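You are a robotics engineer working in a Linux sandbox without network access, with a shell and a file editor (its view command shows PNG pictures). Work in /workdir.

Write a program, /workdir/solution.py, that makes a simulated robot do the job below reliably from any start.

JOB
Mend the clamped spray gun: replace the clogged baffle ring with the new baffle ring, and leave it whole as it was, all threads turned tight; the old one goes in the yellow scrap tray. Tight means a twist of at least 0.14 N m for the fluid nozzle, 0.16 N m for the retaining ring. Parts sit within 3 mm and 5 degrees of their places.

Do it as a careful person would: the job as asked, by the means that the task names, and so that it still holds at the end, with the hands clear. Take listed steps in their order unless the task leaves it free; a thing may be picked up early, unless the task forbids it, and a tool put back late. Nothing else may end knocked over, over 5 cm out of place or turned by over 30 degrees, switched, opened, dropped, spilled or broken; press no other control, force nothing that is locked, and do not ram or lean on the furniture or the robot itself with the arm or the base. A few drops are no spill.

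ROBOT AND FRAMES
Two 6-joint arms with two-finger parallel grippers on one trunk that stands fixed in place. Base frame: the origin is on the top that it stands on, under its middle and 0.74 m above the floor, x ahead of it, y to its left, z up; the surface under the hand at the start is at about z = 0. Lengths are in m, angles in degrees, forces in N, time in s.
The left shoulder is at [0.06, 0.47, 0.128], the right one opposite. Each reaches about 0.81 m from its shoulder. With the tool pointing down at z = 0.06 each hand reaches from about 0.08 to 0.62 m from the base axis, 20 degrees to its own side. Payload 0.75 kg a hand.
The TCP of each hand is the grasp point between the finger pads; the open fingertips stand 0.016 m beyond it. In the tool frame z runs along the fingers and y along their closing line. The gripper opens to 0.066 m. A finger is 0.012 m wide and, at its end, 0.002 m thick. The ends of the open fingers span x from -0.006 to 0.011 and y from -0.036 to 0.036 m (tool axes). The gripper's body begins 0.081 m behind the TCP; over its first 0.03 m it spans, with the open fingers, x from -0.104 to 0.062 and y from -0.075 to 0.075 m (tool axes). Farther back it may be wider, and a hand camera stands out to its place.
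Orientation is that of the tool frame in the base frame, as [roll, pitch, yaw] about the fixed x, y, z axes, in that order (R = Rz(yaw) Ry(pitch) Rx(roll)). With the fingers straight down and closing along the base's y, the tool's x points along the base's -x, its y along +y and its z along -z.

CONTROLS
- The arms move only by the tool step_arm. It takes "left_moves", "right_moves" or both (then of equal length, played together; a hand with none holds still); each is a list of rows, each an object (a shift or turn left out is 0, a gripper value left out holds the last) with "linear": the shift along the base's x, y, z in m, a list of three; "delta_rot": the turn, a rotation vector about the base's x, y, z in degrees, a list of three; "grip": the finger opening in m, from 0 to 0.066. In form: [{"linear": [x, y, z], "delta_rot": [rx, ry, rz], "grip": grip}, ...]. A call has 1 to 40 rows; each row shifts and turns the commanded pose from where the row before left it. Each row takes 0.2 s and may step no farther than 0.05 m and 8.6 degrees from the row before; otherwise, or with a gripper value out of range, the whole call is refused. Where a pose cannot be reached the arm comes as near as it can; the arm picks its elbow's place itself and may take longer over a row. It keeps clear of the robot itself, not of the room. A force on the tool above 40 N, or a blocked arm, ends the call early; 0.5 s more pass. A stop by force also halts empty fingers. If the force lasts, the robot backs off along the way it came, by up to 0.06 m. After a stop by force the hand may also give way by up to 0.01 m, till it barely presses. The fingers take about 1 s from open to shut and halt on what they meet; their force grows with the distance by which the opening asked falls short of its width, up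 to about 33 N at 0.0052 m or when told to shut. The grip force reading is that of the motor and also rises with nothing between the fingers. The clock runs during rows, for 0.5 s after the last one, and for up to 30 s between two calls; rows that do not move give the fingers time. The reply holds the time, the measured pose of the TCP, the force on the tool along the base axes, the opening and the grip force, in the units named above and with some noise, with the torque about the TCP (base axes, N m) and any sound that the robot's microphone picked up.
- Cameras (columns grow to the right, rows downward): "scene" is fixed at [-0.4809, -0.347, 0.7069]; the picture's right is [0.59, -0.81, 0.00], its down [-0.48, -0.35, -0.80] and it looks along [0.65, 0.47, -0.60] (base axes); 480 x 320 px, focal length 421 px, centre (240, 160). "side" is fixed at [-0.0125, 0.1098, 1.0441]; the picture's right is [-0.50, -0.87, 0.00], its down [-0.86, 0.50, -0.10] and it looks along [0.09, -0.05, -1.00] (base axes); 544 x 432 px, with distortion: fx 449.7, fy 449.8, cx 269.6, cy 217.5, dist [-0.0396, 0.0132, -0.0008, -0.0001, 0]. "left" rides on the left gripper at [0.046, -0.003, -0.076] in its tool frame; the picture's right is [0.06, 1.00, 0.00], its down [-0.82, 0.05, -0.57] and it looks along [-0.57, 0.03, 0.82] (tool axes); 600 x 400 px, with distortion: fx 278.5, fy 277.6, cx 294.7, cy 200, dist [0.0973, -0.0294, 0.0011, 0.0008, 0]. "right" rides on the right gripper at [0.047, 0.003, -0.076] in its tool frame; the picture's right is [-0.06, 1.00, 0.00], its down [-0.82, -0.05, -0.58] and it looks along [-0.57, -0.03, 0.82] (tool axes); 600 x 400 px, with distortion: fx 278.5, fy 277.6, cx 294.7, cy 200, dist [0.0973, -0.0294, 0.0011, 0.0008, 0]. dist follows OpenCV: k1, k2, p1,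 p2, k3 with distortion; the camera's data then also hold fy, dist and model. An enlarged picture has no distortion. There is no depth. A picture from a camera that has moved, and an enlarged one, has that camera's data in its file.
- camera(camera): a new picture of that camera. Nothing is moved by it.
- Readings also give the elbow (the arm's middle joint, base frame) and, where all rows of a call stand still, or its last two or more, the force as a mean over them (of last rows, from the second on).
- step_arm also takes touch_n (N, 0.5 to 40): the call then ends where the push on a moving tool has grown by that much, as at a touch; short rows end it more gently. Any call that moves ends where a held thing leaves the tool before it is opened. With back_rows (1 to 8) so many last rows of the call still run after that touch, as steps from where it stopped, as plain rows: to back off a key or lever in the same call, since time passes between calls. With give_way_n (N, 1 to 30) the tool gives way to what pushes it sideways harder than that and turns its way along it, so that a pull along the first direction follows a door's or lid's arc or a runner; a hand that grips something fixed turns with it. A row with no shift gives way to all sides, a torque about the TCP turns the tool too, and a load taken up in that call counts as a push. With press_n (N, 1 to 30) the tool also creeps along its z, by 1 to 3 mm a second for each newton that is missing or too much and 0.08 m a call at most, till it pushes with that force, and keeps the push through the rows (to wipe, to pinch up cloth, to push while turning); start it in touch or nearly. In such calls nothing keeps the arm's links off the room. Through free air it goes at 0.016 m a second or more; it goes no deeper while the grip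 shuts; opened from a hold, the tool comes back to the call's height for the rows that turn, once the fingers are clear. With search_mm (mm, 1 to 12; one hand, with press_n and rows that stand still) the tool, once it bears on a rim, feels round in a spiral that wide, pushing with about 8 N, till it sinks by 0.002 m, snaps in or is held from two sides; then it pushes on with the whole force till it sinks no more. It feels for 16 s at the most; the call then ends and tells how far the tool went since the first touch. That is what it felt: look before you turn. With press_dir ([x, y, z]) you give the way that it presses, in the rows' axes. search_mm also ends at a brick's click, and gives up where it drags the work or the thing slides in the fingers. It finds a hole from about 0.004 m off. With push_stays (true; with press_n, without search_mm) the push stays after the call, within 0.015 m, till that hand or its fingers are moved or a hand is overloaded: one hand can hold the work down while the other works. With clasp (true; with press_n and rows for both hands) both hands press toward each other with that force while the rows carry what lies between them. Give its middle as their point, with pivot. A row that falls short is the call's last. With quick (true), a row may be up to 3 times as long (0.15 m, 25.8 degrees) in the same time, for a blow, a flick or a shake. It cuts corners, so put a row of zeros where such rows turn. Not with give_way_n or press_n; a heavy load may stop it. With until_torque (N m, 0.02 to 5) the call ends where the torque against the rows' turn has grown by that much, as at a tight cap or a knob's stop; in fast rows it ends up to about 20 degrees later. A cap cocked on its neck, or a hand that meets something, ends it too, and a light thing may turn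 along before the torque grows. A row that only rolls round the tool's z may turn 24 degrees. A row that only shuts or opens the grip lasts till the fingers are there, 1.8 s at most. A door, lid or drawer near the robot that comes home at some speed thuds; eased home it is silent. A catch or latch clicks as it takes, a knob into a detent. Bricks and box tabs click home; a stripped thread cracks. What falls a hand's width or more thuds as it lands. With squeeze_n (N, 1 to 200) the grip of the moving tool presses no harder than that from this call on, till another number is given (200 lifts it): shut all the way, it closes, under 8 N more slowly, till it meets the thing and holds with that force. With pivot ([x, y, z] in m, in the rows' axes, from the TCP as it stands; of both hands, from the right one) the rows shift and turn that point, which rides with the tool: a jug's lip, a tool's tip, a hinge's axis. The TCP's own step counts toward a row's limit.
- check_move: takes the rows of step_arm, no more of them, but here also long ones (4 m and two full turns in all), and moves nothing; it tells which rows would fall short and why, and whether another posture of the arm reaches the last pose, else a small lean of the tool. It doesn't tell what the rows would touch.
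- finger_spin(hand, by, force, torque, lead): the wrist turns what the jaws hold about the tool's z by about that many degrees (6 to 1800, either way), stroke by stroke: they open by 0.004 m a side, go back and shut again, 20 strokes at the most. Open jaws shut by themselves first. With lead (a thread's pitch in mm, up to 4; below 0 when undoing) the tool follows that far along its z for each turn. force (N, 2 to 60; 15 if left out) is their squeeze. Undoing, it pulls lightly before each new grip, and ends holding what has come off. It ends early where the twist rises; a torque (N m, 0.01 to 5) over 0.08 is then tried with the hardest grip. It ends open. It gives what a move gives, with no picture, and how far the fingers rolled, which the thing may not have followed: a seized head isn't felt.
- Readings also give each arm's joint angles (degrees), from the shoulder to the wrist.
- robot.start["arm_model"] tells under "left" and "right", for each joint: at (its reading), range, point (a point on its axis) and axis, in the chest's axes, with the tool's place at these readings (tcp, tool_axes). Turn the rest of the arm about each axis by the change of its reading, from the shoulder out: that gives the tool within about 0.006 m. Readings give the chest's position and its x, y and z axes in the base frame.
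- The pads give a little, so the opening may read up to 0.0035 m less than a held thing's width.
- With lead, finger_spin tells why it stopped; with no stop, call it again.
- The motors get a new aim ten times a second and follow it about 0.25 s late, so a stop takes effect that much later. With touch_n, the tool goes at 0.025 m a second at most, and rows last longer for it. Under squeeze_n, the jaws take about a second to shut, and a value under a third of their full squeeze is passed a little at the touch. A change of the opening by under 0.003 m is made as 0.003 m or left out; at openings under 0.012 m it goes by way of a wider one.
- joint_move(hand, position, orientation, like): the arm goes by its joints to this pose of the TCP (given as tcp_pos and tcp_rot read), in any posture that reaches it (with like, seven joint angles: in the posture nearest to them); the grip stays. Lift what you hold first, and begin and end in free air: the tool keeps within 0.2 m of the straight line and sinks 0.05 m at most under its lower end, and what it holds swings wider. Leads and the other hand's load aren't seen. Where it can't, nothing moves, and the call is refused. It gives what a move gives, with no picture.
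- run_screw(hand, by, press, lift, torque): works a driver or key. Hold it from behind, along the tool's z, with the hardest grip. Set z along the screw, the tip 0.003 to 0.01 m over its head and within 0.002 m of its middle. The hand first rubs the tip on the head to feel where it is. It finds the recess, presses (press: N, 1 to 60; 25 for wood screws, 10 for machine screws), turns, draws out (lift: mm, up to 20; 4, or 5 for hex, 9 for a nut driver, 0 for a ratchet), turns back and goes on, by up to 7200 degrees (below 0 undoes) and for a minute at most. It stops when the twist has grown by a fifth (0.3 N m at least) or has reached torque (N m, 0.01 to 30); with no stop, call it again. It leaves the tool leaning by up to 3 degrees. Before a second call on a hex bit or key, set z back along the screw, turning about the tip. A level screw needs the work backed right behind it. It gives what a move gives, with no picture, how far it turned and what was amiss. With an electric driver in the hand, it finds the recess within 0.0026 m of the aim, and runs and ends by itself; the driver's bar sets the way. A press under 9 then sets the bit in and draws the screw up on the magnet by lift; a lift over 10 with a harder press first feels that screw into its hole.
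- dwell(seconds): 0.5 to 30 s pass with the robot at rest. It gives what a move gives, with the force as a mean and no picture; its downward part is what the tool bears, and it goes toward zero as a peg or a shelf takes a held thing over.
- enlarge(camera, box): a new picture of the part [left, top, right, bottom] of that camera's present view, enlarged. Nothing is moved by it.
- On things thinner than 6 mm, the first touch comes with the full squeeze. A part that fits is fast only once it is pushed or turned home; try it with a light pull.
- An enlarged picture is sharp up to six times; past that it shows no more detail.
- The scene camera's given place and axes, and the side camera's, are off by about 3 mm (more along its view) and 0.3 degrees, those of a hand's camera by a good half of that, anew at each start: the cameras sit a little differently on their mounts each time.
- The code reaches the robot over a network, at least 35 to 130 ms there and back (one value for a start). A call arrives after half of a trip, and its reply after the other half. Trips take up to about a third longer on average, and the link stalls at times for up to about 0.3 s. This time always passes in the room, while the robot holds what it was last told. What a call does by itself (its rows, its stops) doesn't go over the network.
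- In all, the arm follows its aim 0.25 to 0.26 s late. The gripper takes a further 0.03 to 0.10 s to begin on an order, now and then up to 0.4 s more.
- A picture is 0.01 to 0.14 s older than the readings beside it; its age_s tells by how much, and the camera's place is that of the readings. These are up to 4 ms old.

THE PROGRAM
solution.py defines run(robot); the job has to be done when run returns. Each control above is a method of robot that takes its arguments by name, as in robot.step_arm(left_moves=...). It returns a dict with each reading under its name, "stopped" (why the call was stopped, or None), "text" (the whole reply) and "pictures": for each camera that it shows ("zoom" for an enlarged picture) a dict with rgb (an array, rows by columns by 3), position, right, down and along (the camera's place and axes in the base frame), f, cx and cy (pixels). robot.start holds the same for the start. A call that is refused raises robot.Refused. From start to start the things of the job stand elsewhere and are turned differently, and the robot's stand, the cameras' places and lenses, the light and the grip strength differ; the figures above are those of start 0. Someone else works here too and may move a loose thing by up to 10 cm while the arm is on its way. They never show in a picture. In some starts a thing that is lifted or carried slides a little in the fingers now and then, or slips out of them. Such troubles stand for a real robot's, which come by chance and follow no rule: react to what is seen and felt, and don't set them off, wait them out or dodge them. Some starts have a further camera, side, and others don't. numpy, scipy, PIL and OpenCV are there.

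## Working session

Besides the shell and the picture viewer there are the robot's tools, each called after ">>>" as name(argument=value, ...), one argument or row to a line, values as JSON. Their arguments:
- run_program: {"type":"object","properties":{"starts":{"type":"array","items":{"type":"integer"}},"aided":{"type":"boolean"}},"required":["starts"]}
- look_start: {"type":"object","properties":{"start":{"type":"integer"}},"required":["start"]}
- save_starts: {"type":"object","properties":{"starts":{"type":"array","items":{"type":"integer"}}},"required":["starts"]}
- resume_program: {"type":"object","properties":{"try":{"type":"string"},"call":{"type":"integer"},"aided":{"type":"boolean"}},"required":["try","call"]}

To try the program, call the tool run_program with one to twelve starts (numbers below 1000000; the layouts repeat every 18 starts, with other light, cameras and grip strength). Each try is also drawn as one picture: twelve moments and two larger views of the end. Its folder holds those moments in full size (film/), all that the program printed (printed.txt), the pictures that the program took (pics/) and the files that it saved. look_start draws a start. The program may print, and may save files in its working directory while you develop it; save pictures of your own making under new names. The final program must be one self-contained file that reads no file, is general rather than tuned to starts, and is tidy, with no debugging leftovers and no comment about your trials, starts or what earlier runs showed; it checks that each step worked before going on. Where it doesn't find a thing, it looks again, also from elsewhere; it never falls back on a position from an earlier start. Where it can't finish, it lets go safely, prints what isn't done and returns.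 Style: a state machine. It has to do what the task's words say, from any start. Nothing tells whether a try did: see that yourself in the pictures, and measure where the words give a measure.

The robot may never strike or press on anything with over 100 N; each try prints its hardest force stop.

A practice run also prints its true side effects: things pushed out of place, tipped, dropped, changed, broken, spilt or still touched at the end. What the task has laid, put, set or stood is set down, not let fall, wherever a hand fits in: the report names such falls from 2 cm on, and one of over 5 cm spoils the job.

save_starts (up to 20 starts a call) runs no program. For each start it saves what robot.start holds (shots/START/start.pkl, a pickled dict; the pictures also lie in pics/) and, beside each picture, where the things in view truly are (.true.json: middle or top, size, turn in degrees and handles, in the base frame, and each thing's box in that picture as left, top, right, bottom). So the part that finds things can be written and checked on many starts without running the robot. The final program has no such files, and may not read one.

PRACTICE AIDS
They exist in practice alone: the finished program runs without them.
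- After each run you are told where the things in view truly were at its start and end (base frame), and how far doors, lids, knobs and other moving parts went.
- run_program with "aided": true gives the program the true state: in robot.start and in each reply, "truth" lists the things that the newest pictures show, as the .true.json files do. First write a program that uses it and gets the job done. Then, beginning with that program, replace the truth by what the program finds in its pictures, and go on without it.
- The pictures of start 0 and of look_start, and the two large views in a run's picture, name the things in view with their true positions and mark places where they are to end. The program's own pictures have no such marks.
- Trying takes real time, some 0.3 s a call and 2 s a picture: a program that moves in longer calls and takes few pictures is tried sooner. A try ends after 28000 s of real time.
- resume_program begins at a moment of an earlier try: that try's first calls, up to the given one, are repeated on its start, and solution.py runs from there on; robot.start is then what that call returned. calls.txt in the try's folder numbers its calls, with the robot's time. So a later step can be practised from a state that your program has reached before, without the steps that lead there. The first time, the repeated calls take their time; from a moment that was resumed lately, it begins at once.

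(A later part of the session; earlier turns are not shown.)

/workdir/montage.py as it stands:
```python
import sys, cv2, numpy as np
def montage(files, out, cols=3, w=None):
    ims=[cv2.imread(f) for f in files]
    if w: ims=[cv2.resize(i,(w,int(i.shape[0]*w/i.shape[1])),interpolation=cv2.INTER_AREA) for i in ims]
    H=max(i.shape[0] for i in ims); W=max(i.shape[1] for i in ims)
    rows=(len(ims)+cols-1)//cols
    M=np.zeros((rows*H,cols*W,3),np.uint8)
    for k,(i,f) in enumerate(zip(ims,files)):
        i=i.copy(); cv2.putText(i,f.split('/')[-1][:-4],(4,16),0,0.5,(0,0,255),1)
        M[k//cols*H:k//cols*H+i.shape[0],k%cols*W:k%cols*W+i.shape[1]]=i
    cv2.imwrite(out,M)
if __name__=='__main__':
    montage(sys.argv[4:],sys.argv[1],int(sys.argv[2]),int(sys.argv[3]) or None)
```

```bash
cd /workdir; ls runs/004_start0; cut -c1-260 runs/004_start0/printed.txt | head -60 | cut -c1-175; python3 -c "
import pickle
L=pickle.load(open('runs/004_start0/log.pkl','rb'))
for n,k,r in L:
    if n=='step_arm':
        t=[l for l in r['text'].split('\n') if not any(l.startswith(x) for x in ('left_','right_','chest','time_s','left joints','right joints'))]
        if t: print(r['time_s'],t)
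print(L[3][2]['truth'])
"
```

```text
calls.txt
film
film.png
log.pkl
pics
printed.txt
solution.py
 t 2.8 cmd [ 0.25 -0.4   0.33] pos [0.2529, -0.4014, 0.3354] [179.5, 0.0, -180.0] F [4.3, 1.2, 4.0] T [0.04, -0.17, -0.02] open 0.066 0.1 None
 t 4.2 cmd [0.2  0.2  0.33] pos [0.2027, 0.197, 0.3287] [179.3, -0.4, 179.8] F [3.8, -6.3, 4.4] T [0.09, 0.07, -0.02] open 0.066 0.1 None
taken
 t 6.1 cmd [0.179 0.04  0.325] pos [0.1798, 0.0409, 0.3278] [-180.0, 0.1, 179.7] F [-2.9, 9.7, -8.2] T [-0.09, 0.0, -0.06] open 0.066 0.1 None
 t 7.3 cmd [0.179 0.04  0.325] pos [0.1779, 0.037, 0.3259] [-179.0, -5.8, 179.9] F [-4.2, 11.5, -10.5] T [-0.77, -0.22, 0.09] open 0.066 0.0 None
 t 8.6 cmd [0.179 0.04  0.255] pos [0.1779, 0.037, 0.2432] [178.4, 13.0, 179.4] F [1.8, -8.9, 3.4] T [0.1, 0.06, 0.01] open 0.066 0.2 None
 t 9.7 cmd [0.179 0.04  0.205] pos [0.1775, 0.0407, 0.1933] [178.4, 13.3, 179.5] F [1.8, -8.8, 1.5] T [0.12, 0.03, -0.01] open 0.066 0.1 None
 t 11.4 cmd [0.179 0.04  0.205] pos [0.1764, 0.0439, 0.2041] [179.9, 14.4, -150.9] F [-2.3, 8.5, -3.8] T [-0.11, -0.1, -0.05] open 0.066 0.2 None
 t 12.9 cmd [0.179 0.04  0.205] pos [0.1762, 0.0438, 0.2046] [-179.8, 14.6, -120.9] F [-1.7, 8.9, -3.4] T [-0.12, -0.06, -0.03] open 0.066 0.0 None
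 t 14.4 cmd [0.179 0.04  0.205] pos [0.1768, 0.0424, 0.2052] [-179.4, 14.7, -90.9] F [-2.4, 9.8, -4.8] T [-0.18, -0.08, 0.02] open 0.066 0.1 None
 t 15.9 cmd [0.179 0.04  0.205] pos [0.1788, 0.0398, 0.1912] [179.1, 15.8, -120.0] F [1.5, -11.4, 3.1] T [0.18, 0.1, -0.04] open 0.066 0.0 None
 t 17.4 cmd [0.179 0.04  0.205] pos [0.1785, 0.0404, 0.1923] [178.5, 14.7, -149.9] F [1.3, -10.3, 2.9] T [0.11, 0.13, 0.03] open 0.066 0.1 None
 t 18.9 cmd [0.179 0.04  0.205] pos [0.1763, 0.0393, 0.1931] [178.5, 13.4, 179.6] F [0.1, -9.6, 2.7] T [0.15, -0.03, 0.05] open 0.066 0.1 None
 t 20.4 cmd [0.179 0.04  0.205] pos [0.1773, 0.04, 0.1933] [179.2, 12.3, 150.0] F [1.2, -9.4, 1.6] T [0.18, 0.02, 0.06] open 0.066 0.1 None
 t 22.0 cmd [0.179 0.04  0.205] pos [0.1766, 0.0402, 0.1936] [-180.0, 11.6, 120.0] F [1.4, -8.2, 2.8] T [0.15, -0.02, 0.03] open 0.066 0.0 None
 t 23.7 cmd [0.179 0.04  0.205] pos [0.1776, 0.0429, 0.1939] [-178.5, 12.1, 90.5] F [-1.7, 2.2, -4.5] T [-0.13, -0.11, 0.02] open 0.066 0.0 None
 t 25.2 cmd [0.179 0.04  0.205] pos [0.177, 0.0442, 0.2046] [-178.7, 13.2, 60.1] F [-2.5, 6.8, -3.0] T [-0.13, -0.09, 0.04] open 0.066 0.0 None
 t 26.7 cmd [0.179 0.04  0.205] pos [0.1795, 0.0409, 0.194] [-178.3, 11.8, 89.9] F [2.8, -8.4, 2.0] T [0.12, 0.12, -0.01] open 0.066 0.0 None
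 t 28.5 cmd [0.179 0.04  0.205] pos [0.1787, 0.0404, 0.1931] [-179.5, 11.9, 119.7] F [2.3, -7.0, 1.0] T [0.09, 0.02, 0.01] open 0.066 0.1 None
 t 30.0 cmd [0.179 0.04  0.205] pos [0.1779, 0.0451, 0.2041] [-179.6, 13.3, 149.6] F [-0.6, 8.3, -3.3] T [-0.17, 0.03, -0.04] open 0.066 0.1 None
 t 31.5 cmd [0.179 0.04  0.205] pos [0.1774, 0.0446, 0.2044] [-179.8, 13.8, 179.4] F [-0.6, 7.6, -3.1] T [-0.12, 0.05, 0.0] open 0.066 0.0 None
 t 32.4 cmd [0.189 0.04  0.205] pos [0.1847, 0.0455, 0.2041] [180.0, 13.9, 179.5] F [-2.0, 8.0, -3.2] T [-0.04, 0.03, 0.0] open 0.066 0.0 None
 t 33.3 cmd [0.179 0.04  0.205] pos [0.1783, 0.0432, 0.2045] [-179.8, 13.9, 179.5] F [0.8, -1.4, 1.5] T [-0.12, 0.0, -0.03] open 0.066 0.0 None
 t 34.2 cmd [0.169 0.04  0.205] pos [0.1677, 0.0412, 0.2037] [-179.7, 13.9, 179.5] F [1.0, -3.5, 2.8] T [-0.16, 0.02, -0.06] open 0.066 0.1 None
 t 35.1 cmd [0.179 0.04  0.205] pos [0.1748, 0.0436, 0.203] [-180.0, 13.9, 179.5] F [-0.7, 2.6, -0.4] T [-0.07, 0.02, -0.01] open 0.066 0.0 None
 t 36.1 cmd [0.179 0.05  0.205] pos [0.1767, 0.0488, 0.1938] [178.6, 13.7, 179.3] F [1.0, -8.6, 2.6] T [0.15, 0.04, 0.05] open 0.066 0.1 None
 t 37.0 cmd [0.179 0.04  0.205] pos [0.1778, 0.0448, 0.2027] [-180.0, 13.9, 179.7] F [-0.6, 7.3, -3.5] T [-0.14, -0.09, -0.07] open 0.066 0.1 None
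 t 37.9 cmd [0.179 0.03  0.205] pos [0.1781, 0.0355, 0.2044] [-179.8, 13.9, 179.8] F [-1.2, 8.3, -3.5] T [-0.17, -0.04, 0.0] open 0.066 0.1 None
 t 38.8 cmd [0.179 0.04  0.205] pos [0.177, 0.0393, 0.1954] [178.8, 13.7, 179.4] F [0.2, -7.9, 2.5] T [0.17, -0.01, 0.06] open 0.066 0.0 None
 t 39.7 cmd [0.179 0.04  0.225] pos [0.1773, 0.0413, 0.2096] [178.2, 13.6, 179.2] F [-0.6, -0.4, -3.2] T [-0.14, -0.07, -0.03] open 0.066 0.0 None
 t 40.6 cmd [0.179 0.04  0.205] pos [0.1772, 0.0407, 0.1948] [178.5, 13.6, 179.0] F [1.7, -8.8, 2.4] T [0.17, 0.0, 0.01] open 0.066 0.1 None
 t 43.2 cmd [0.113 0.277 0.24 ] pos [0.1127, 0.2766, 0.2421] [-179.7, 13.8, 179.6] F [0.9, -4.3, 3.1] T [-0.2, 0.0, -0.1] open 0.066 0.0 None
 t 44.5 cmd [0.113 0.277 0.15 ] pos [0.1115, 0.2798, 0.1589] [-179.0, 13.9, 180.0] F [0.2, -0.2, 3.1] T [0.14, 0.03, 0.02] open 0.066 0.1 None
 t 45.8 cmd [0.113 0.277 0.08 ] pos [0.1113, 0.2801, 0.088] [-179.0, 13.9, 180.0] F [0.3, -0.6, 3.1] T [0.16, 0.02, 0.03] open 0.066 0.0 None
 t 47.0 cmd [0.173 0.277 0.08 ] pos [0.1675, 0.2854, 0.0821] [-179.9, 13.9, 179.5] F [-1.6, 4.8, -0.3] T [0.19, 0.07, 0.02] open 0.066 0.1 None
 t 48.1 cmd [0.173 0.217 0.08 ] pos [0.1717, 0.2268, 0.0817] [-179.9, 13.7, 179.8] F [-1.2, 4.2, -0.1] T [0.14, 0.05, 0.02] open 0.066 0.0 None
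 t 49.2 cmd [0.113 0.217 0.08 ] pos [0.1139, 0.2176, 0.0796] [179.9, 13.8, 179.8] F [0.0, -5.8, -0.6] T [-0.17, 0.0, -0.02] open 0.066 0.2 None
 t 51.5 cmd [0.113 0.217 0.08 ] pos [0.1117, 0.2201, 0.0799] [-179.5, 12.6, 120.1] F [0.2, -6.5, -0.2] T [0.19, 0.0, 0.01] open 0.066 0.0 None
 t 53.4 cmd [0.113 0.217 0.2  ] pos [0.1102, 0.2209, 0.1963] [-178.8, 12.3, 89.9] F [-0.3, -0.3, -4.1] T [-0.15, -0.07, 0.02] open 0.066 0.0 None
 t 56.5 cmd [0.25 0.4  0.33] pos [0.2473, 0.4007, 0.3302] [-179.3, 13.6, 179.1] F [-2.3, 0.2, -5.4] T [-0.1, -0.14, -0.02] open 0.066 0.0 None
 t 58.9 cmd [ 0.12 -0.2   0.3 ] pos [0.1201, -0.2066, 0.3056] [180.0, 0.4, -180.0] F [-0.4, -4.5, -3.3] T [-0.13, 0.08, -0.01] open 0.066 0.0 None
 t 60.8 cmd [ 0.12 -0.2   0.12] pos [0.1172, -0.2043, 0.1291] [179.1, 0.6, -179.9] F [0.5, -0.6, 2.5] T [-0.08, 0.03, 0.0] open 0.066 0.0 None
 t 63.1 cmd [ 0.12 -0.2   0.3 ] pos [0.1195, -0.2044, 0.3044] [179.0, 0.2, -120.1] F [-1.4, -3.9, -3.8] T [0.1, -0.01, 0.0] open 0.066 0.1 None
 t 65.7 cmd [0.179 0.04  0.275] pos [0.1712, 0.0103, 0.2821] [179.8, 0.4, -173.3] F [-0.5, -3.2, -0.5] T [0.13, -0.05, 0.05] open 0.066 0.0 None
 t 67.0 cmd [0.179 0.04  0.205] pos [0.171, 0.0123, 0.1939] [-178.2, -0.2, -173.2] F [2.6, 11.8, 2.0] T [-0.11, -0.01, 0.0] open 0.066 0.1 None
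 t 69.3 cmd [0.179 0.04  0.205] pos [0.1703, 0.0116, 0.1968] [179.5, -1.8, -113.7] F [1.2, 3.8, 0.3] T [-0.09, 0.0, -0.01] open 0.066 0.2 None
 t 73.2 cmd [0.179 0.04  0.205] pos [0.1716, 0.0102, 0.1998] [-179.6, 2.2, 126.7] F [0.1, -2.0, -1.4] T [0.07, -0.04, -0.02] open 0.066 0.0 None
7.3 ['left hand out of reach, approached as far as the arm can: row 2 (row 2: joint 5 at its end (1 is at the shoulder); short by 0.001 m and 7.0 degrees)']
56.5 ['the left upper arm leant on something, up to 19 N']
65.7 ['right hand out of reach, approached as far as the arm can: row 9 (row 9: joint 5 at its end (1 is at the shoulder); short by 0.026 m and 6.0 degrees)']
[{'name': 'new baffle ring', 'centre': [0.111, 0.226, 0.017], 'size': [0.032, 0.032, 0.01], 'yaw': -48.0, 'tilt': 0, 'foot_top_z': [0.012, 0.022]}, {'name': 'air cap', 'centre': [0.179, 0.04, 0.155], 'size': [0.032, 0.032, 0.031], 'yaw': -90.0, 'tilt': 0, 'foot_top_z': [0.14, 0.171]}, {'name': 'fluid nozzle', 'centre': [0.179, 0.04, 0.142], 'size': [0.02, 0.02, 0.035], 'yaw': -90.0, 'tilt': 0, 'foot_top_z': [0.125, 0.16]}, {'name': 'retaining ring', 'centre': [0.179, 0.04, 0.136], 'size': [0.043, 0.043, 0.024], 'yaw': -90.0, 'tilt': 0, 'foot_top_z': [0.124, 0.148]}, {'name': 'scrap', 'top': [0.135, -0.203, 0.004], 'size': [0.114, 0.144], 'yaw': -83.0}, {'name': 'spray gun leaflet', 'centre': [0.397, 0.097, 0.133], 'size': [0.42, 0.193, 0.265], 'yaw': -104.0, 'tilt': 0, 'foot_top_z': [0.0, 0.265]}, {'name': 'gun parts board', 'centre': [0.143, 0.277, 0.014], 'size': [0.15, 0.17, 0.028], 'yaw': -84.0, 'tilt': 0, 'foot_top_z': [0.0, 0.028]}, {'name': 'clamped spray gun', 'centre': [0.179, 0.01, 0.068], 'size': [0.2, 0.11, 0.135], 'yaw': -90.0, 'tilt': 0, 'foot_top_z': [0.0, 0.135]}, {'name': 'yellow scrap tray', 'centre': [0.135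, -0.203, 0.015], 'size': [0.12, 0.15, 0.03], 'yaw': -83.0, 'tilt': 0, 'foot_top_z': [0.0, 0.03]}, {'name': 'lacquer bottle', 'centre': [0.179, -0.71, 0.02], 'size': [0.032, 0.032, 0.04], 'yaw': -180.0, 'tilt': 0, 'foot_top_z': [0.0, 0.04]}]
```

```bash
cd /workdir; python3 montage.py view/a.png 3 0 $(ls runs/004_start0/pics/*_left.png | sed -n '2p;3p;5p;6p;9p;15p;31p;33p;37p')
```

```text
(no output)
```

View /workdir/view/a.png

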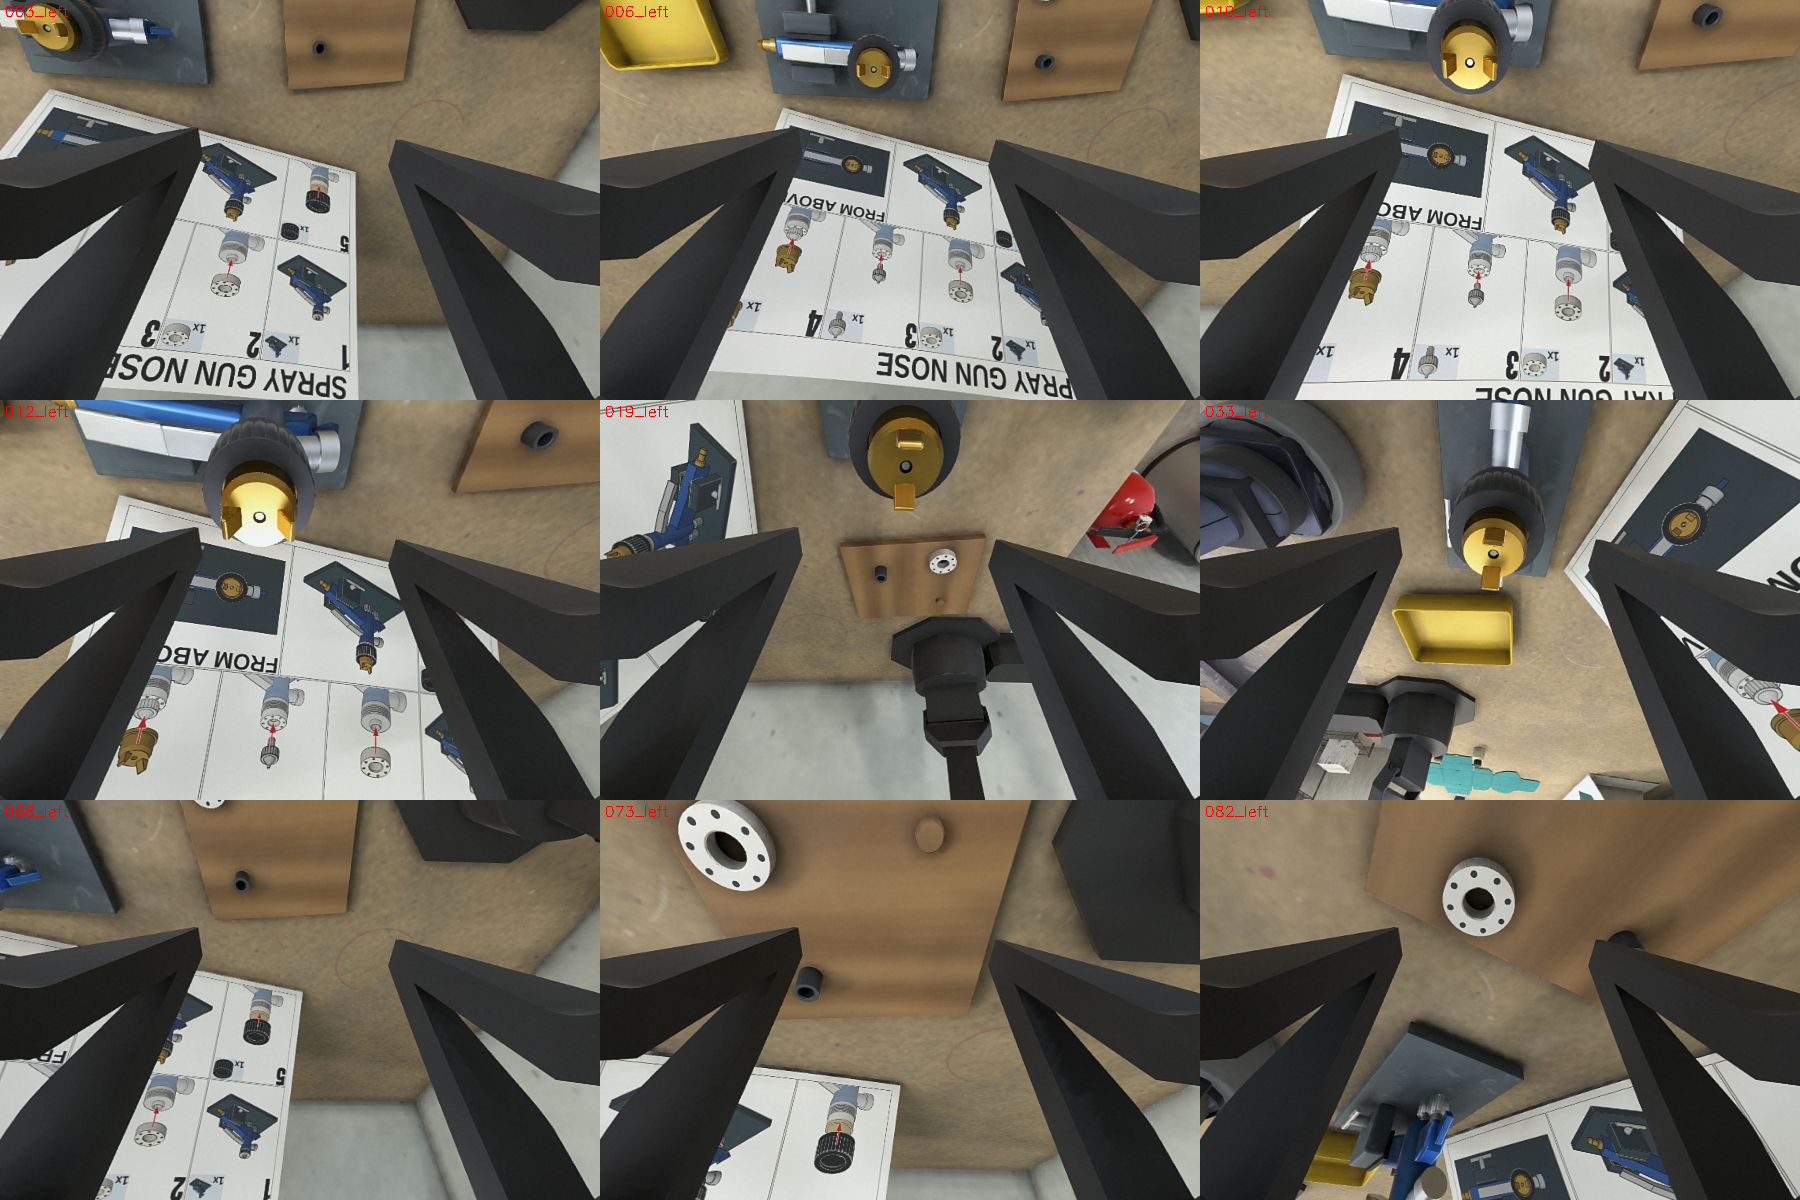

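```bash
cd /workdir; cat > geo.py <<'EOF'
import numpy as np, cv2
from scipy.spatial.transform import Rotation as Rot
J = [0, 1, 3, 4, 5, 6]
def rotv(v): return Rot.from_rotvec(v).as_matrix()
def logr(R): return Rot.from_matrix(R).as_rotvec()
class Kin:
    def __init__(s, start, h):
        m = start['arm_model'][h]
        C = np.array(start['chest axes']).T; c = np.array(start['chest position'])
        C = np.eye(3)
        s.q0 = np.radians(np.array(m['at'])[J])
        s.lim = np.radians(np.array(m['range'])[J])
        s.pt = np.array(m['point'])[J] @ C.T + c
        a = np.array(m['axis'])[J] @ C.T
        s.ax = a / np.linalg.norm(a, axis=1)[:, None]
        s.p0 = C @ np.array(m['tcp']) + c
        U, _, V = np.linalg.svd(C @ np.array(m['tool_axes']).T); s.R0 = U @ V
    def chain(s, q):
        R = np.eye(3); t = np.zeros(3); P = []; A = []
        for i in range(6):
            P.append(R @ s.pt[i] + t); A.append(R @ s.ax[i])
            Q = rotv(s.ax[i] * (q[i] - s.q0[i]))
            t = t + R @ (s.pt[i] - Q @ s.pt[i]); R = R @ Q
        return R @ s.p0 + t, R @ s.R0, np.array(P), np.array(A)
    def fk(s, q): return s.chain(q)[:2]
    def jac(s, q):
        p, R, P, A = s.chain(q)
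        return np.vstack([np.cross(A, p - P).T, A.T])
    def ik(s, p, R, q):
        q = np.array(q, float)
        for _ in range(30):
            p1, R1, P, A = s.chain(q)
            e = np.r_[p - p1, logr(R @ R1.T)]
            if np.abs(e).max() < 1e-7: break
            Jm = np.vstack([np.cross(A, p1 - P).T, A.T])
            d = np.linalg.solve(Jm.T @ Jm + 1e-8 * np.eye(6), Jm.T @ e)
            q += d * min(1, 0.4 / np.abs(d).max())
        return q
def campose(p):
    M = np.array([p['right'], p['down'], p['along']]).T
    U, _, V = np.linalg.svd(M)
    return np.array(p['position']), U @ V
def undist(p, uv):
    K = np.array([[p['f'], 0, p['cx']], [0, p.get('fy', p['f']), p['cy']], [0, 0, 1]])
    d = np.array(p.get('dist', np.zeros(5)), float)
    return cv2.undistortPointsIter(np.array(uv, float).reshape(-1, 1, 2), K, d, None, None, (3, 30, 1e-9)).reshape(-1, 2)
EOF
cat > an1.py <<'EOF'
import pickle, sys
from geo import *
L = pickle.load(open(sys.argv[1], 'rb'))
st = L[0][2]
np.set_printoptions(precision=4, suppress=True, linewidth=200)
K = {h: Kin(st, h) for h in ('left', 'right')}
print(K['left'].pt, K['left'].ax)
for n, k, r in L[:24]:
    if n == 'camera':
        h = k['camera']
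        p = r['pictures'][h]
        print([x for x in r.keys()][:5]) if r is L[3][2] else 0
        rr = r if h + '_tcp_pos' in r else last
        q = np.radians(np.array(rr[h + '_joint angles'])[J])
        P, R = K[h].fk(q)
        Pr = np.array(rr[h + '_tcp_pos']); Rr = Rot.from_euler('xyz', rr[h + '_tcp_rot'], degrees=True).as_matrix()
        c, Rc = campose(p)
        print((P - Pr) * 1000, np.degrees(logr(R @ Rr.T)), Rr.T @ (c - Pr), np.degrees(logr(Rr.T @ Rc)))
    else: last = r
EOF
python3 an1.py runs/004_start0/log.pkl; python3 -c "import cv2;print(cv2.__version__, hasattr(cv2,'SIFT_create'));import scipy;print(scipy.__version__)"
```

```text
[[0.06   0.4699 0.0802]
 [0.06   0.4699 0.1282]
 [0.1077 0.4146 0.4252]
 [0.2312 0.2714 0.4904]
 [0.293  0.1998 0.523 ]
 [0.2921 0.2006 0.4183]] [[ 0.      0.     -1.    ]
 [ 0.7572  0.6532  0.    ]
 [ 0.7572  0.6532  0.    ]
 [-0.6175  0.7158 -0.3259]
 [ 0.7575  0.6528 -0.0016]
 [ 0.0085 -0.0075  0.9999]]
['stopped', 'text', 'taken', 'truth', 'pictures']
[-0.2449 -0.0297  0.2471] [-0.0389  0.0078  0.0187] [ 0.047  -0.0023 -0.076 ] [-28.0722 -26.4682  83.5768]
[-0.3104 -0.2453  0.5478] [-0.0783 -0.0547  0.0035] [ 0.0468 -0.0034 -0.0757] [-28.1229 -26.4843  83.5144]
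[-0.1914  0.0984  0.2097] [ 0.0481  0.0002 -0.082 ] [ 0.0464 -0.0028 -0.0765] [-28.0071 -26.5422  83.5632]
[ 0.203   0.187  -0.0616] [0.0506 0.0433 0.0886] [ 0.0462 -0.002  -0.0759] [-28.2368 -26.5985  83.5356]
[ 0.6008 -0.2648  0.1286] [ 0.0116 -0.052   0.05  ] [ 0.0466 -0.0026 -0.0757] [-28.1107 -26.4712  83.5724]
[ 0.0309  0.1187 -0.0396] [ 0.0033 -0.0787  0.0009] [ 0.0463 -0.0024 -0.0762] [-28.0936 -26.4406  83.3633]
[-0.2832 -0.1119  0.4195] [-0.0184  0.0156 -0.0652] [ 0.0462 -0.0026 -0.0765] [-28.0954 -26.4078  83.4886]
[ 0.2807 -0.2321 -0.5269] [ 0.0811 -0.0574  0.0664] [ 0.0466 -0.0032 -0.0758] [-28.2441 -26.2943  83.3171]
[ 0.2742  0.0332 -0.0412] [0.0166 0.0453 0.0735] [ 0.046  -0.0025 -0.076 ] [-28.0667 -26.5343  83.6854]
[ 0.2954 -0.3276  0.0377] [-0.0131  0.0452  0.0314] [ 0.0461 -0.0027 -0.0762] [-27.9565 -26.4842  83.6537]
[-0.294  -0.4219  0.3596] [ 0.038   0.0382 -0.0119] [ 0.0463 -0.0025 -0.0762] [-28.0912 -26.4747  83.6775]
4.12.0 True
1.16.1
```

```bash
cd /workdir; cat > ba.py <<'EOF'
import pickle, sys, time
from geo import *
import scipy.sparse as sp
from scipy.sparse.linalg import spsolve
np.set_printoptions(precision=3, suppress=True, linewidth=200)
def fmask():
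    m = np.full((400, 600), 255, np.uint8)
    cv2.fillPoly(m, [np.array([[0, 170], [200, 115], [218, 150], [120, 400], [0, 400]]), np.array([[600, 180], [392, 125], [372, 160], [480, 400], [600, 400]])], 0)
    return m
def feats(p):
    g = cv2.cvtColor(p['rgb'], cv2.COLOR_RGB2GRAY)
    kp, de = cv2.SIFT_create(1500, contrastThreshold=0.012, enable_precise_upscale=True).detectAndCompute(g, fmask())
    uv = np.array([k.pt for k in kp]) + OFF
    de = np.sqrt(de / de.sum(1, keepdims=True))
    return undist(p, uv), de
OFF = 0.5
def build(pics):
    F = [feats(p) for p in pics]
    N = len(pics); base = np.cumsum([0] + [len(f[0]) for f in F])
    par = np.arange(base[-1])
    def find(a):
        while par[a] != a: par[a] = par[par[a]]; a = par[a]
        return a
    for i in range(N):
        for j in range(i + 1, N):
            S = F[i][1] @ F[j][1].T
            a = S.argmax(1); b = S.argmax(0)
            top = np.partition(S, -2, axis=1)[:, -2:]
            d = np.sqrt(np.maximum(2 - 2 * top, 0))
            ok = (b[a] == np.arange(len(a))) & (d[:, 1] < 0.75 * d[:, 0])
            ii = np.where(ok)[0]; jj = a[ii]
            if len(ii) < 15: continue
            ci, Ri = campose(pics[i]); cj, Rj = campose(pics[j])
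            xi = np.c_[F[i][0][ii], np.ones(len(ii))] @ Ri.T; xj = np.c_[F[j][0][jj], np.ones(len(ii))] @ Rj.T
            E, inl = cv2.findEssentialMat(F[i][0][ii], F[j][0][jj], np.eye(3), cv2.USAC_MAGSAC, 0.999, 0.8 / 278)
            if E is None or inl.sum() < 15: continue
            for u, v in zip(ii[inl.ravel() > 0], jj[inl.ravel() > 0]):
                par[find(base[i] + u)] = find(base[j] + v)
    tr = {}
    for i in range(N):
        for k in range(len(F[i][0])): tr.setdefault(find(base[i] + k), []).append((i, k))
    obs = []; n = 0
    for t in tr.values():
        if len(t) < 3 or len({i for i, _ in t}) < len(t): continue
        for i, k in t: obs.append((i, n, *F[i][0][k]))
        n += 1
    return np.array(obs)
def tri(C, R, ci, pi, xy):
    n = pi.max() + 1
    d = np.einsum('nij,nj->ni', R[ci], np.c_[xy, np.ones(len(xy))]); d /= np.linalg.norm(d, axis=1)[:, None]
    M = np.eye(3) - d[:, :, None] * d[:, None, :]
    A = np.zeros((n, 3, 3)); b = np.zeros((n, 3))
    np.add.at(A, pi, M); np.add.at(b, pi, np.einsum('nij,nj->ni', M, C[ci]))
    w = np.linalg.eigvalsh(A)
    return np.linalg.solve(A + 1e-9 * np.eye(3), b[..., None])[..., 0], w[:, 0] / np.maximum(w[:, 2], 1e-9)
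def skew(v):
    S = np.zeros(v.shape[:-1] + (3, 3)); S[..., 0, 1] = -v[..., 2]; S[..., 0, 2] = v[..., 1]; S[..., 1, 0] = v[..., 2]; S[..., 1, 2] = -v[..., 0]; S[..., 2, 0] = -v[..., 1]; S[..., 2, 1] = v[..., 0]
    return S
def solve(pics, obs):
    C0 = np.array([campose(p)[0] for p in pics]); R0 = np.array([campose(p)[1] for p in pics])
    C = C0.copy(); R = R0.copy(); N = len(C)
    ci = obs[:, 0].astype(int); pi = obs[:, 1].astype(int); xy = obs[:, 2:]
    for rnd, (sc, cut) in enumerate([(5, 40), (2, 10), (1, 4), (0.5, 2), (0.4, 1.5)]):
        ci = obs[:, 0].astype(int); pi = obs[:, 1].astype(int); xy = obs[:, 2:]
        X, cond = tri(C, R, ci, pi, xy)
        Y = np.einsum('nji,nj->ni', R[ci], X[pi] - C[ci])
        e = np.linalg.norm(Y[:, :2] / Y[:, 2:] - xy, axis=1) * 278
        bad = np.zeros(len(X), bool); bad[pi[(e > cut * 2) | (Y[:, 2] < 0.03) | (Y[:, 2] > 2)]] = True; bad |= cond < 2e-3
        k = ~bad[pi]; ci = ci[k]; xy = xy[k]; u, pi = np.unique(pi[k], return_inverse=True); X = X[u]
        for it in range(6):
            D = X[pi] - C[ci]; Y = np.einsum('nji,nj->ni', R[ci], D)
            r = (Y[:, :2] / Y[:, 2:] - xy) * 278
            e = np.linalg.norm(r, axis=1); w = 1 / np.sqrt(1 + (e / sc) ** 2) / 0.4
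            Jp = np.zeros((len(r), 2, 3)); Jp[:, 0, 0] = Jp[:, 1, 1] = 1 / Y[:, 2]; Jp[:, :, 2] = -Y[:, :2] / Y[:, 2:] ** 2
            JX = 278 * w[:, None, None] * Jp @ R[ci].transpose(0, 2, 1)
            JC = np.concatenate([-JX, JX @ skew(D)], 2)
            rows = np.arange(2 * len(r)).reshape(-1, 2, 1)
            A = sp.csr_matrix((JC.ravel(), (np.broadcast_to(rows, JC.shape).ravel(), np.broadcast_to(ci[:, None, None] * 6 + np.arange(6), JC.shape).ravel())), (2 * len(r), 6 * N))
            B = sp.csr_matrix((JX.ravel(), (np.broadcast_to(rows, JX.shape).ravel(), np.broadcast_to(pi[:, None, None] * 3 + np.arange(3), JX.shape).ravel())), (2 * len(r), 3 * len(X)))
            V = np.zeros((len(X), 3, 3)); np.add.at(V, pi, JX.transpose(0, 2, 1) @ JX)
            Vi = sp.bsr_matrix((np.linalg.inv(V + 1e-1 * np.eye(3)), np.arange(len(X)), np.arange(len(X) + 1)))
            rw = (r * w[:, None]).ravel(); W = A.T @ B
            pw = np.tile([1 / 0.02] * 3 + [1 / 0.2] * 3, N)
            pr = np.c_[C - C0, logr(R @ R0.transpose(0, 2, 1))].ravel()
            S = (A.T @ A - W @ Vi @ W.T).toarray() + np.diag(pw ** 2)
            g = A.T @ rw - W @ (Vi @ (B.T @ rw)) + pw ** 2 * pr
            dc = -np.linalg.solve(S, g); dx = -Vi @ (B.T @ rw + W.T @ dc)
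            dc = dc.reshape(-1, 6); C += dc[:, :3]; R = rotv(dc[:, 3:]) @ R; X += dx.reshape(-1, 3)
        print('round', rnd, len(X), len(r), np.median(e))
    return C, R, X, np.bincount(ci, minlength=N), pi
if __name__ == '__main__':
    L = pickle.load(open(sys.argv[1], 'rb'))
    items = [(k['camera'], r['pictures'][k['camera']], i) for i, (n, k, r) in enumerate(L) if n == 'camera' and k['camera'] in ('left', 'right')]
    pics = [p for _, p, _ in items]
    t = time.time(); obs = build(pics); print(time.time() - t, len(obs))
    C, R, X, cnt, pi = solve(pics, obs)
    pickle.dump((C, R, X, cnt, pi, [(h, i) for h, _, i in items]), open(sys.argv[1].replace('log.pkl', 'ba.pkl').replace('runs/', 'view/').replace('/ba', '_ba'), 'wb'))
    for i, p in enumerate(pics):
        c, Rc = campose(p)
        print(i, items[i][0], cnt[i], (C[i] - c) * 1000, np.degrees(logr(R[i] @ Rc.T)))
EOF
python3 ba.py runs/004_start0/log.pkl
```

```text
7.650378465652466 8690
round 0 1009 6589 0.2664040239751344
round 1 947 6225 0.2338729164298381
round 2 942 6197 0.21558714964901773
round 3 917 5958 0.18751590064208903
round 4 901 5818 0.17793959558585298
0 left 175 [-3.87   0.945  0.162] [ 0.901  2.039 -0.565]
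1 left 301 [-1.121  2.756  1.338] [ 1.76   1.386 -1.034]
2 left 279 [-1.132  3.021  1.168] [ 1.683  1.223 -1.375]
3 left 269 [0.983 1.22  0.445] [1.868 1.698 0.539]
4 left 178 [2.567 0.973 1.115] [1.876 1.652 0.922]
5 left 120 [2.409 2.54  0.635] [1.829 1.684 0.782]
6 left 71 [1.277 4.682 1.435] [1.533 1.749 0.47 ]
7 left 55 [-0.917  5.315  1.147] [1.473 1.666 0.11 ]
8 left 61 [1.973 4.238 1.713] [1.601 1.843 0.583]
9 left 107 [2.769 2.939 1.33 ] [1.78  1.777 0.888]
10 left 186 [2.327 0.907 1.   ] [1.893 1.608 0.936]
11 left 140 [ 1.313 -0.262  1.444] [1.843 1.681 0.718]
12 left 172 [-0.906 -1.1    1.102] [1.655 1.567 0.491]
13 left 66 [-3.914 -1.087  1.988] [1.437 1.482 0.142]
14 left 29 [-7.03   0.094  2.614] [ 1.055  1.263 -0.106]
15 left 64 [-4.218 -1.272  1.917] [1.402 1.501 0.181]
16 left 147 [-1.027 -1.088  1.191] [1.662 1.584 0.467]
17 left 137 [ 0.595 -0.262  0.854] [1.808 1.574 0.646]
18 left 190 [2.018 0.895 0.351] [1.878 1.559 0.888]
19 left 169 [2.051 0.703 0.47 ] [1.837 1.604 0.916]
20 left 175 [1.944 1.108 0.521] [1.874 1.556 0.89 ]
21 left 195 [2.318 0.914 0.437] [1.96  1.524 0.889]
22 left 178 [2.12  0.9   0.768] [1.917 1.576 0.916]
23 left 170 [2.105 0.665 0.448] [1.864 1.571 0.969]
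24 left 176 [2.101 1.067 0.425] [1.891 1.582 0.894]
25 left 183 [2.131 1.179 0.759] [1.886 1.621 0.863]
26 left 178 [2.393 0.857 0.788] [1.906 1.632 0.941]
27 left 187 [1.826 0.857 0.749] [1.907 1.622 0.842]
28 left 174 [2.377 0.736 0.928] [1.904 1.631 0.981]
29 left 135 [ 0.646  0.482 -4.167] [2.106 1.302 0.668]
30 left 102 [ 2.458  0.285 -4.02 ] [2.162 0.989 1.312]
31 left 73 [ 5.097  0.09  -3.827] [2.085 0.564 1.908]
32 left 58 [ 2.507 -1.366 -1.929] [1.469 1.342 1.891]
33 left 39 [ 3.609 -0.84  -1.335] [1.699 1.061 2.073]
34 left 41 [ 5.953  0.367 -3.482] [2.15  0.341 2.042]
35 left 30 [ 1.754 -2.628 -2.435] [1.988 0.83  1.365]
36 left 18 [-4.576 -2.516 -2.09 ] [1.555 1.506 0.187]
37 right 44 [-3.47  -1.536  1.057] [-3.242 -2.114 -0.25 ]
38 right 32 [-1.295 -6.021  0.83 ] [-3.438 -2.291  0.9  ]
39 right 85 [-5.034  0.255  3.626] [-3.327 -2.199 -0.241]
40 right 219 [-7.644 -4.245 -4.218] [-3.04  -2.266 -0.812]
41 right 202 [-4.494 -5.088 -3.203] [-3.222 -2.593 -0.064]
42 right 99 [-6.427 -4.397 -0.178] [-3.205 -2.572  0.011]
43 right 109 [-4.543 -7.28  -3.87 ] [-3.038 -2.561 -0.127]
```

```bash
cd /workdir; cat > fit1.py <<'EOF'
import pickle, sys
from geo import *
from scipy.optimize import least_squares
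np.set_printoptions(precision=2, suppress=True, linewidth=200)
L = pickle.load(open(sys.argv[1], 'rb'))
C, R, X, cnt, pi, items = pickle.load(open(sys.argv[1].replace('log.pkl', 'ba.pkl').replace('runs/', 'view/').replace('/ba', '_ba'), 'rb'))
st = L[0][2]
K = {h: Kin(st, h) for h in ('left', 'right')}
mount = {}
for h in K:
    c, Rc = campose(st['pictures'][h]); k = K[h]
    mount[h] = (k.R0.T @ (c - k.p0), k.R0.T @ Rc)
Q = []
for h, i in items:
    c, Rc = campose(L[i][2]['pictures'][h]); t, M = mount[h]
    Rt = Rc @ M.T; pt = c - Rt @ t
    Q.append(K[h].ik(pt, Rt, np.radians(np.array(L[i - 1][2][h + '_joint angles'])[J])))
Q = np.array(Q)
def grav(k, q):
    p, Rt, P, A = k.chain(q)
    ms = [((P[1] + P[2]) / 2, 1.0, 2), (P[2], 0.3, 2), (P[3], 0.8, 3), (P[4], 0.4, 4), (p - Rt[:, 2] * 0.12, 0.8, 6)]
    return np.array([sum(np.cross(c - P[i], [0, 0, -9.81 * m]) @ A[i] for c, m, n in ms if i < n) for i in range(6)])
G = np.array([grav(K[h], q) for (h, _), q in zip(items, Q)])
def res(x, mode, full=False):
    out = []
    Rw = rotv(x[0:3]); tw = x[3:6]; sc = 1 + x[6]
    for n, ((h, i), q) in enumerate(zip(items, Q)):
        y = x[7:25] if h == 'left' else x[25:43]
        qq = q + y[:6] + (y[12:18] * G[n] if mode else 0)
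        p, Rt = K[h].fk(qq); t, M = mount[h]
        c = p + Rt @ (t + y[6:9]); Rc = Rt @ rotv(y[9:12]) @ M
        w = 1 if full else min(1, np.sqrt(cnt[n] / 150))
        out.append(w * np.r_[(sc * Rw @ C[n] + tw - c) * 1000 / 0.3, np.degrees(logr(Rw @ R[n] @ Rc.T)) / 0.06])
    if full: return np.array(out) * ([0.3] * 3 + [0.06] * 3)
    pw = np.r_[[1 / 0.05] * 6, [1 / 0.002] * 3, [1 / 0.004] * 3, [1 / 0.01] * 6]
    return np.r_[np.concatenate(out), x[7:25] * pw, x[25:43] * pw]
for mode in (0, 1):
    s = least_squares(res, np.zeros(43), args=(mode,), x_scale=0.01)
    x = s.x
    print('mode', mode, s.cost, 'world', np.degrees(x[:3]), x[3:6] * 1000, x[6] * 100)
    for y in (x[7:25], x[25:43]): print('off', np.degrees(y[:6]), 'mount', y[6:9] * 1000, np.degrees(y[9:12]), 'sag', np.degrees(y[12:18]))
r = res(x, 1, True)
for n in range(len(r)): print(n, cnt[n], r[n], np.degrees(Q[n]).round(0), G[n])
Xw = (1 + x[6]) * X @ rotv(x[:3]).T + x[3:6]
t = Xw[np.abs(Xw[:, 2]) < 0.008]; print(len(t), np.linalg.lstsq(np.c_[t[:, :2], np.ones(len(t))], t[:, 2], rcond=None)[0] * 1000)
EOF
python3 fit1.py runs/004_start0/log.pkl
```

```text
mode 0 112.44374347851766 world [0.52 1.22 0.38] [-4.72  6.62 -0.66] 0.4042192600390108
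off [-0.89 -0.28  0.35  2.26  2.61 -0.27] mount [-2.46 -1.15  2.73] [-0.13  0.13  0.02] sag [ 0. -0.  0.  0.  0. -0.]
off [ 1.01  0.95 -0.88 -1.89  2.28  0.36] mount [-1.77  0.29  0.87] [-0.04  0.06 -0.  ] sag [0. 0. 0. 0. 0. 0.]
mode 1 89.83373369015077 world [0.62 1.25 0.37] [-4.89  7.52 -1.4 ] 0.4116374017866608
off [-0.9  -0.45  0.83  2.23  2.67 -0.31] mount [-2.46 -1.16  3.05] [-0.1   0.12  0.02] sag [ 0.    0.02 -0.08  0.49  0.07 -0.  ]
off [ 0.98  1.28 -0.79 -1.82  2.17  0.37] mount [-1.54  0.28  1.63] [-0.04  0.03 -0.  ] sag [-0.   -0.03 -0.02 -0.07  0.01  0.  ]
0 175 [ 0.44 -0.08 -0.07 -0.04  0.02 -0.01] [ 62.  -6.  78.   0. 109.  62.] [ 0.    5.54  4.83 -0.   -0.01 -0.  ]
1 301 [-0.28  0.21  0.15 -0.01 -0.05 -0.01] [ 75.  28.  29.  -0. 123.  74.] [ 0.    9.62  4.29  0.    0.   -0.  ]
2 279 [-0.36  0.26 -0.29 -0.   -0.07 -0.04] [ 72.  30.  26.   7. 124.  76.] [ 0.    9.79  4.23 -0.05 -0.    0.  ]
3 269 [-0.11 -0.22 -0.34  0.    0.02  0.05] [ 81.  17.  65. -13.  97.  78.] [ 0.    9.09  5.06  0.14  0.01 -0.  ]
4 178 [0.26 0.02 0.2  0.   0.06 0.01] [ 81.  16.  76. -13.  87.  81.] [ 0.    8.97  5.1   0.14  0.01 -0.  ]
5 120 [ 0.01 -0.28 -0.12  0.03 -0.01  0.  ] [ 81.  19.  69. -14.  96. 109.] [ 0.    9.33  5.05  0.15 -0.05 -0.  ]
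6 71 [-0.25  0.23  0.35 -0.13 -0.03 -0.03] [ 79.  24.  62. -10. 105. 137.] [ 0.    9.86  4.97  0.11 -0.11 -0.  ]
7 55 [-0.78 -0.08 -0.42 -0.01 -0.14 -0.05] [ 76.  28.  56.  -4. 110. 165.] [ 0.   10.23  4.92  0.04 -0.15 -0.  ]
8 61 [ 0.16 -0.16  0.16 -0.05  0.05  0.02] [ 79.  27.  61. -10. 105. 137.] [ 0.   10.12  4.96  0.11 -0.13 -0.  ]
9 107 [ 0.15  0.14  0.21 -0.01  0.07  0.08] [ 80.  22.  68. -13.  96. 110.] [ 0.    9.59  5.03  0.14 -0.07 -0.  ]
10 186 [-0.02 -0.06  0.11  0.01  0.02  0.03] [ 81.  16.  76. -13.  87.  81.] [ 0.    9.    5.11  0.15  0.01 -0.  ]
11 140 [ 0.44  0.26  0.46 -0.02  0.15 -0.09] [ 79.  12.  82. -10.  79.  50.] [ 0.    8.45  5.17  0.11  0.08 -0.  ]
12 172 [ 0.31  0.22 -0.15 -0.08  0.05 -0.03] [76.  9. 85. -3. 74. 17.] [ 0.    8.15  5.2   0.03  0.12 -0.  ]
13 66 [-0.51  0.34  0.38 -0.02 -0.08  0.01] [ 73.   9.  86.   5.  74. -18.] [ 0.    8.09  5.2  -0.05  0.12 -0.  ]
14 29 [-1.83  0.72  0.86 -0.12 -0.31  0.13] [ 70.  11.  82.  11.  80. -52.] [ 0.    8.31  5.18 -0.12  0.08 -0.  ]
15 64 [-0.76  0.15  0.21 -0.03 -0.07  0.07] [ 72.  10.  85.   5.  75. -19.] [ 0.    8.18  5.2  -0.06  0.11 -0.  ]
16 147 [ 0.25  0.28 -0.11 -0.05  0.05 -0.05] [76.  9. 86. -3. 74. 16.] [ 0.    8.14  5.21  0.03  0.12 -0.  ]
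17 137 [ 0.03  0.23  0.1  -0.04  0.04 -0.12] [ 79.  10.  83. -10.  78.  50.] [ 0.    8.17  5.19  0.11  0.1  -0.  ]
18 190 [-0.01 -0.1  -0.27  0.01 -0.04  0.01] [ 81.  14.  77. -14.  86.  81.] [ 0.    8.7   5.13  0.15  0.03 -0.  ]
19 169 [ 0.16 -0.25 -0.33  0.02 -0.03  0.04] [ 80.  14.  77. -14.  86.  80.] [ 0.    8.73  5.13  0.15  0.03 -0.  ]
20 175 [-0.1   0.12 -0.12  0.01 -0.04  0.02] [ 81.  14.  77. -14.  86.  81.] [ 0.    8.75  5.13  0.15  0.03 -0.  ]
21 195 [ 0.03 -0.13  0.01  0.03 -0.01  0.01] [ 82.  14.  77. -14.  86.  82.] [ 0.    8.74  5.13  0.15  0.02 -0.  ]
22 178 [-0.01 -0.11  0.17  0.03 -0.    0.03] [ 81.  14.  77. -14.  86.  81.] [ 0.    8.74  5.12  0.15  0.02 -0.  ]
23 170 [-0.13 -0.28 -0.28 -0.   -0.01  0.01] [ 81.  14.  79. -14.  86.  81.] [ 0.    8.7   5.11  0.15  0.01 -0.  ]
24 176 [ 0.03  0.06 -0.21  0.02 -0.01  0.01] [ 81.  14.  77. -14.  86.  81.] [ 0.    8.72  5.13  0.15  0.02 -0.  ]
25 183 [-0.    0.14  0.01  0.01  0.02  0.02] [ 81.  16.  74. -14.  87.  81.] [ 0.    8.98  5.13  0.15  0.03 -0.  ]
26 178 [ 0.09 -0.12 -0.05  0.02  0.05  0.03] [ 81.  16.  76. -14.  87.  81.] [ 0.    8.96  5.11  0.15  0.01 -0.  ]
27 187 [-0.06 -0.27 -0.08  0.03  0.    0.04] [ 81.  16.  73. -14.  90.  80.] [ 0.    8.95  5.11  0.15  0.01 -0.  ]
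28 174 [ 0.09 -0.21  0.06  0.03  0.04  0.06] [ 81.  16.  76. -14.  87.  80.] [ 0.    8.94  5.11  0.15  0.01 -0.  ]
29 135 [ 0.42 -0.57  0.2   0.01  0.01 -0.  ] [ 89. -32. 118. -14.  93.  87.] [ 0.    2.13  5.1   0.15  0.01 -0.  ]
30 102 [-0.17  0.26  0.2   0.06 -0.08 -0.02] [ 89. -32. 134. -14.  77.  92.] [ 0.    2.08  5.    0.15  0.01 -0.  ]
31 73 [-0.09  0.7   0.19 -0.05 -0.08 -0.03] [ 89. -26. 144. -16.  61.  96.] [ 0.    2.37  4.51  0.13 -0.01 -0.  ]
32 58 [-0.27  0.31  0.58 -0.06  0.05 -0.08] [ 72. -24. 144. -16.  56.  79.] [ 0.    2.66  4.46  0.12  0.03 -0.  ]
33 39 [-0.25  0.08  0.2  -0.01 -0.06  0.03] [ 75. -12. 134. -16.  56.  84.] [ 0.    4.3   4.37  0.12  0.02 -0.  ]
34 41 [-0.18  0.63 -0.65 -0.02 -0.18 -0.03] [ 89. -11. 134. -16.  58.  97.] [ 0.    4.28  4.32  0.13 -0.02 -0.  ]
35 30 [ 0.6   0.18 -0.07 -0.01 -0.05 -0.23] [ 82. -19. 141.  -6.  47.  25.] [ 0.    3.31  4.49  0.04  0.13 -0.  ]
36 18 [ 0.04 -0.34  0.37  0.05  0.07 -0.01] [ 75. -27. 123.   4.  73. -16.] [ 0.    2.87  5.2  -0.05  0.12 -0.  ]
37 44 [ 0.61 -0.03  0.83  0.06  0.32 -0.  ] [ 78. -15.  91.  -0. 104.  77.] [0.   4.39 4.95 0.   0.   0.  ]
38 32 [-0.85 -1.08  0.05 -0.14  0.12  0.08] [ 78. -14. 124.  -0.  68.  78.] [ 0.    4.44  4.79  0.    0.01 -0.  ]
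39 85 [ 0.36  0.43  0.24  0.05  0.19 -0.04] [ 77. -15.  91.   1. 103.  17.] [ 0.    4.42  4.96 -0.01  0.   -0.  ]
40 219 [-0.35 -0.09 -0.26  0.03 -0.09  0.03] [ 77.  42.  14.  -0. 124.  70.] [ 0.   10.92  4.21  0.    0.   -0.  ]
41 202 [ 0.09  0.18 -0.19 -0.08 -0.08 -0.02] [77. 30. 53. -0. 99. 70.] [ 0.   10.62  5.04  0.   -0.02  0.  ]
42 99 [-0.36 -0.52 -0.26  0.01 -0.1   0.03] [77. 30. 52.  1. 99. 11.] [ 0.   10.62  5.04 -0.01 -0.02 -0.  ]
43 109 [ 0.4  -0.32  0.31  0.08  0.01 -0.03] [ 78.  30.  53.  -1.  99. 131.] [ 0.   10.55  5.04  0.01 -0.02  0.  ]
359 [-3.3  -2.18  2.12]
```

```bash
cd /workdir; cat > topd.py <<'EOF'
import pickle
from geo import *
def proj(p, X):
    c, R = campose(p); Y = (X - c) @ R
    x = Y[..., 0] / Y[..., 2]; y = Y[..., 1] / Y[..., 2]
    k1, k2, p1, p2, k3 = p.get('dist', np.zeros(5)); r2 = x * x + y * y; g = 1 + k1 * r2 + k2 * r2 * r2
    return np.stack([p['cx'] + p['f'] * (x * g + 2 * p1 * x * y + p2 * (r2 + 2 * x * x)), p['cy'] + p.get('fy', p['f']) * (y * g + p1 * (r2 + 2 * y * y) + 2 * p2 * x * y)], -1)
if __name__ == '__main__':
    ims = []
    for s in (0, 7, 9, 11, 13, 16):
        d = pickle.load(open(f'shots/{s}/start.pkl', 'rb')); p = d['pictures']['side']
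        ys = np.arange(0.85, -0.4, -0.002); xs = np.arange(0.75, -0.2, -0.002)
        X = np.stack([np.repeat(xs[:, None], len(ys), 1), np.repeat(ys[None], len(xs), 0), np.zeros((len(xs), len(ys)))], -1)
        uv = (proj(p, X) - 0.5).astype(np.float32)
        im = cv2.remap(p['rgb'][:, :, ::-1], uv[..., 0], uv[..., 1], cv2.INTER_LINEAR)
        for y in (0.7, 0.6, 0.5, 0): cv2.line(im, (int((0.85 - y) / 0.002), 0), (int((0.85 - y) / 0.002), 999), (0, 0, 255)); cv2.putText(im, str(y), (int((0.85 - y) / 0.002), 12), 0, 0.4, (0, 0, 255))
        for x in (0.6, 0): cv2.line(im, (0, int((0.75 - x) / 0.002)), (999, int((0.75 - x) / 0.002)), (0, 0, 255))
        cv2.putText(im, str(s), (5, 45), 0, 1, (0, 255, 255), 2); ims.append(im)
    cv2.imwrite('view/a.png', np.vstack([np.hstack(ims[:3]), np.hstack(ims[3:])]))
EOF
python3 topd.py
```

```text
(no output)
```

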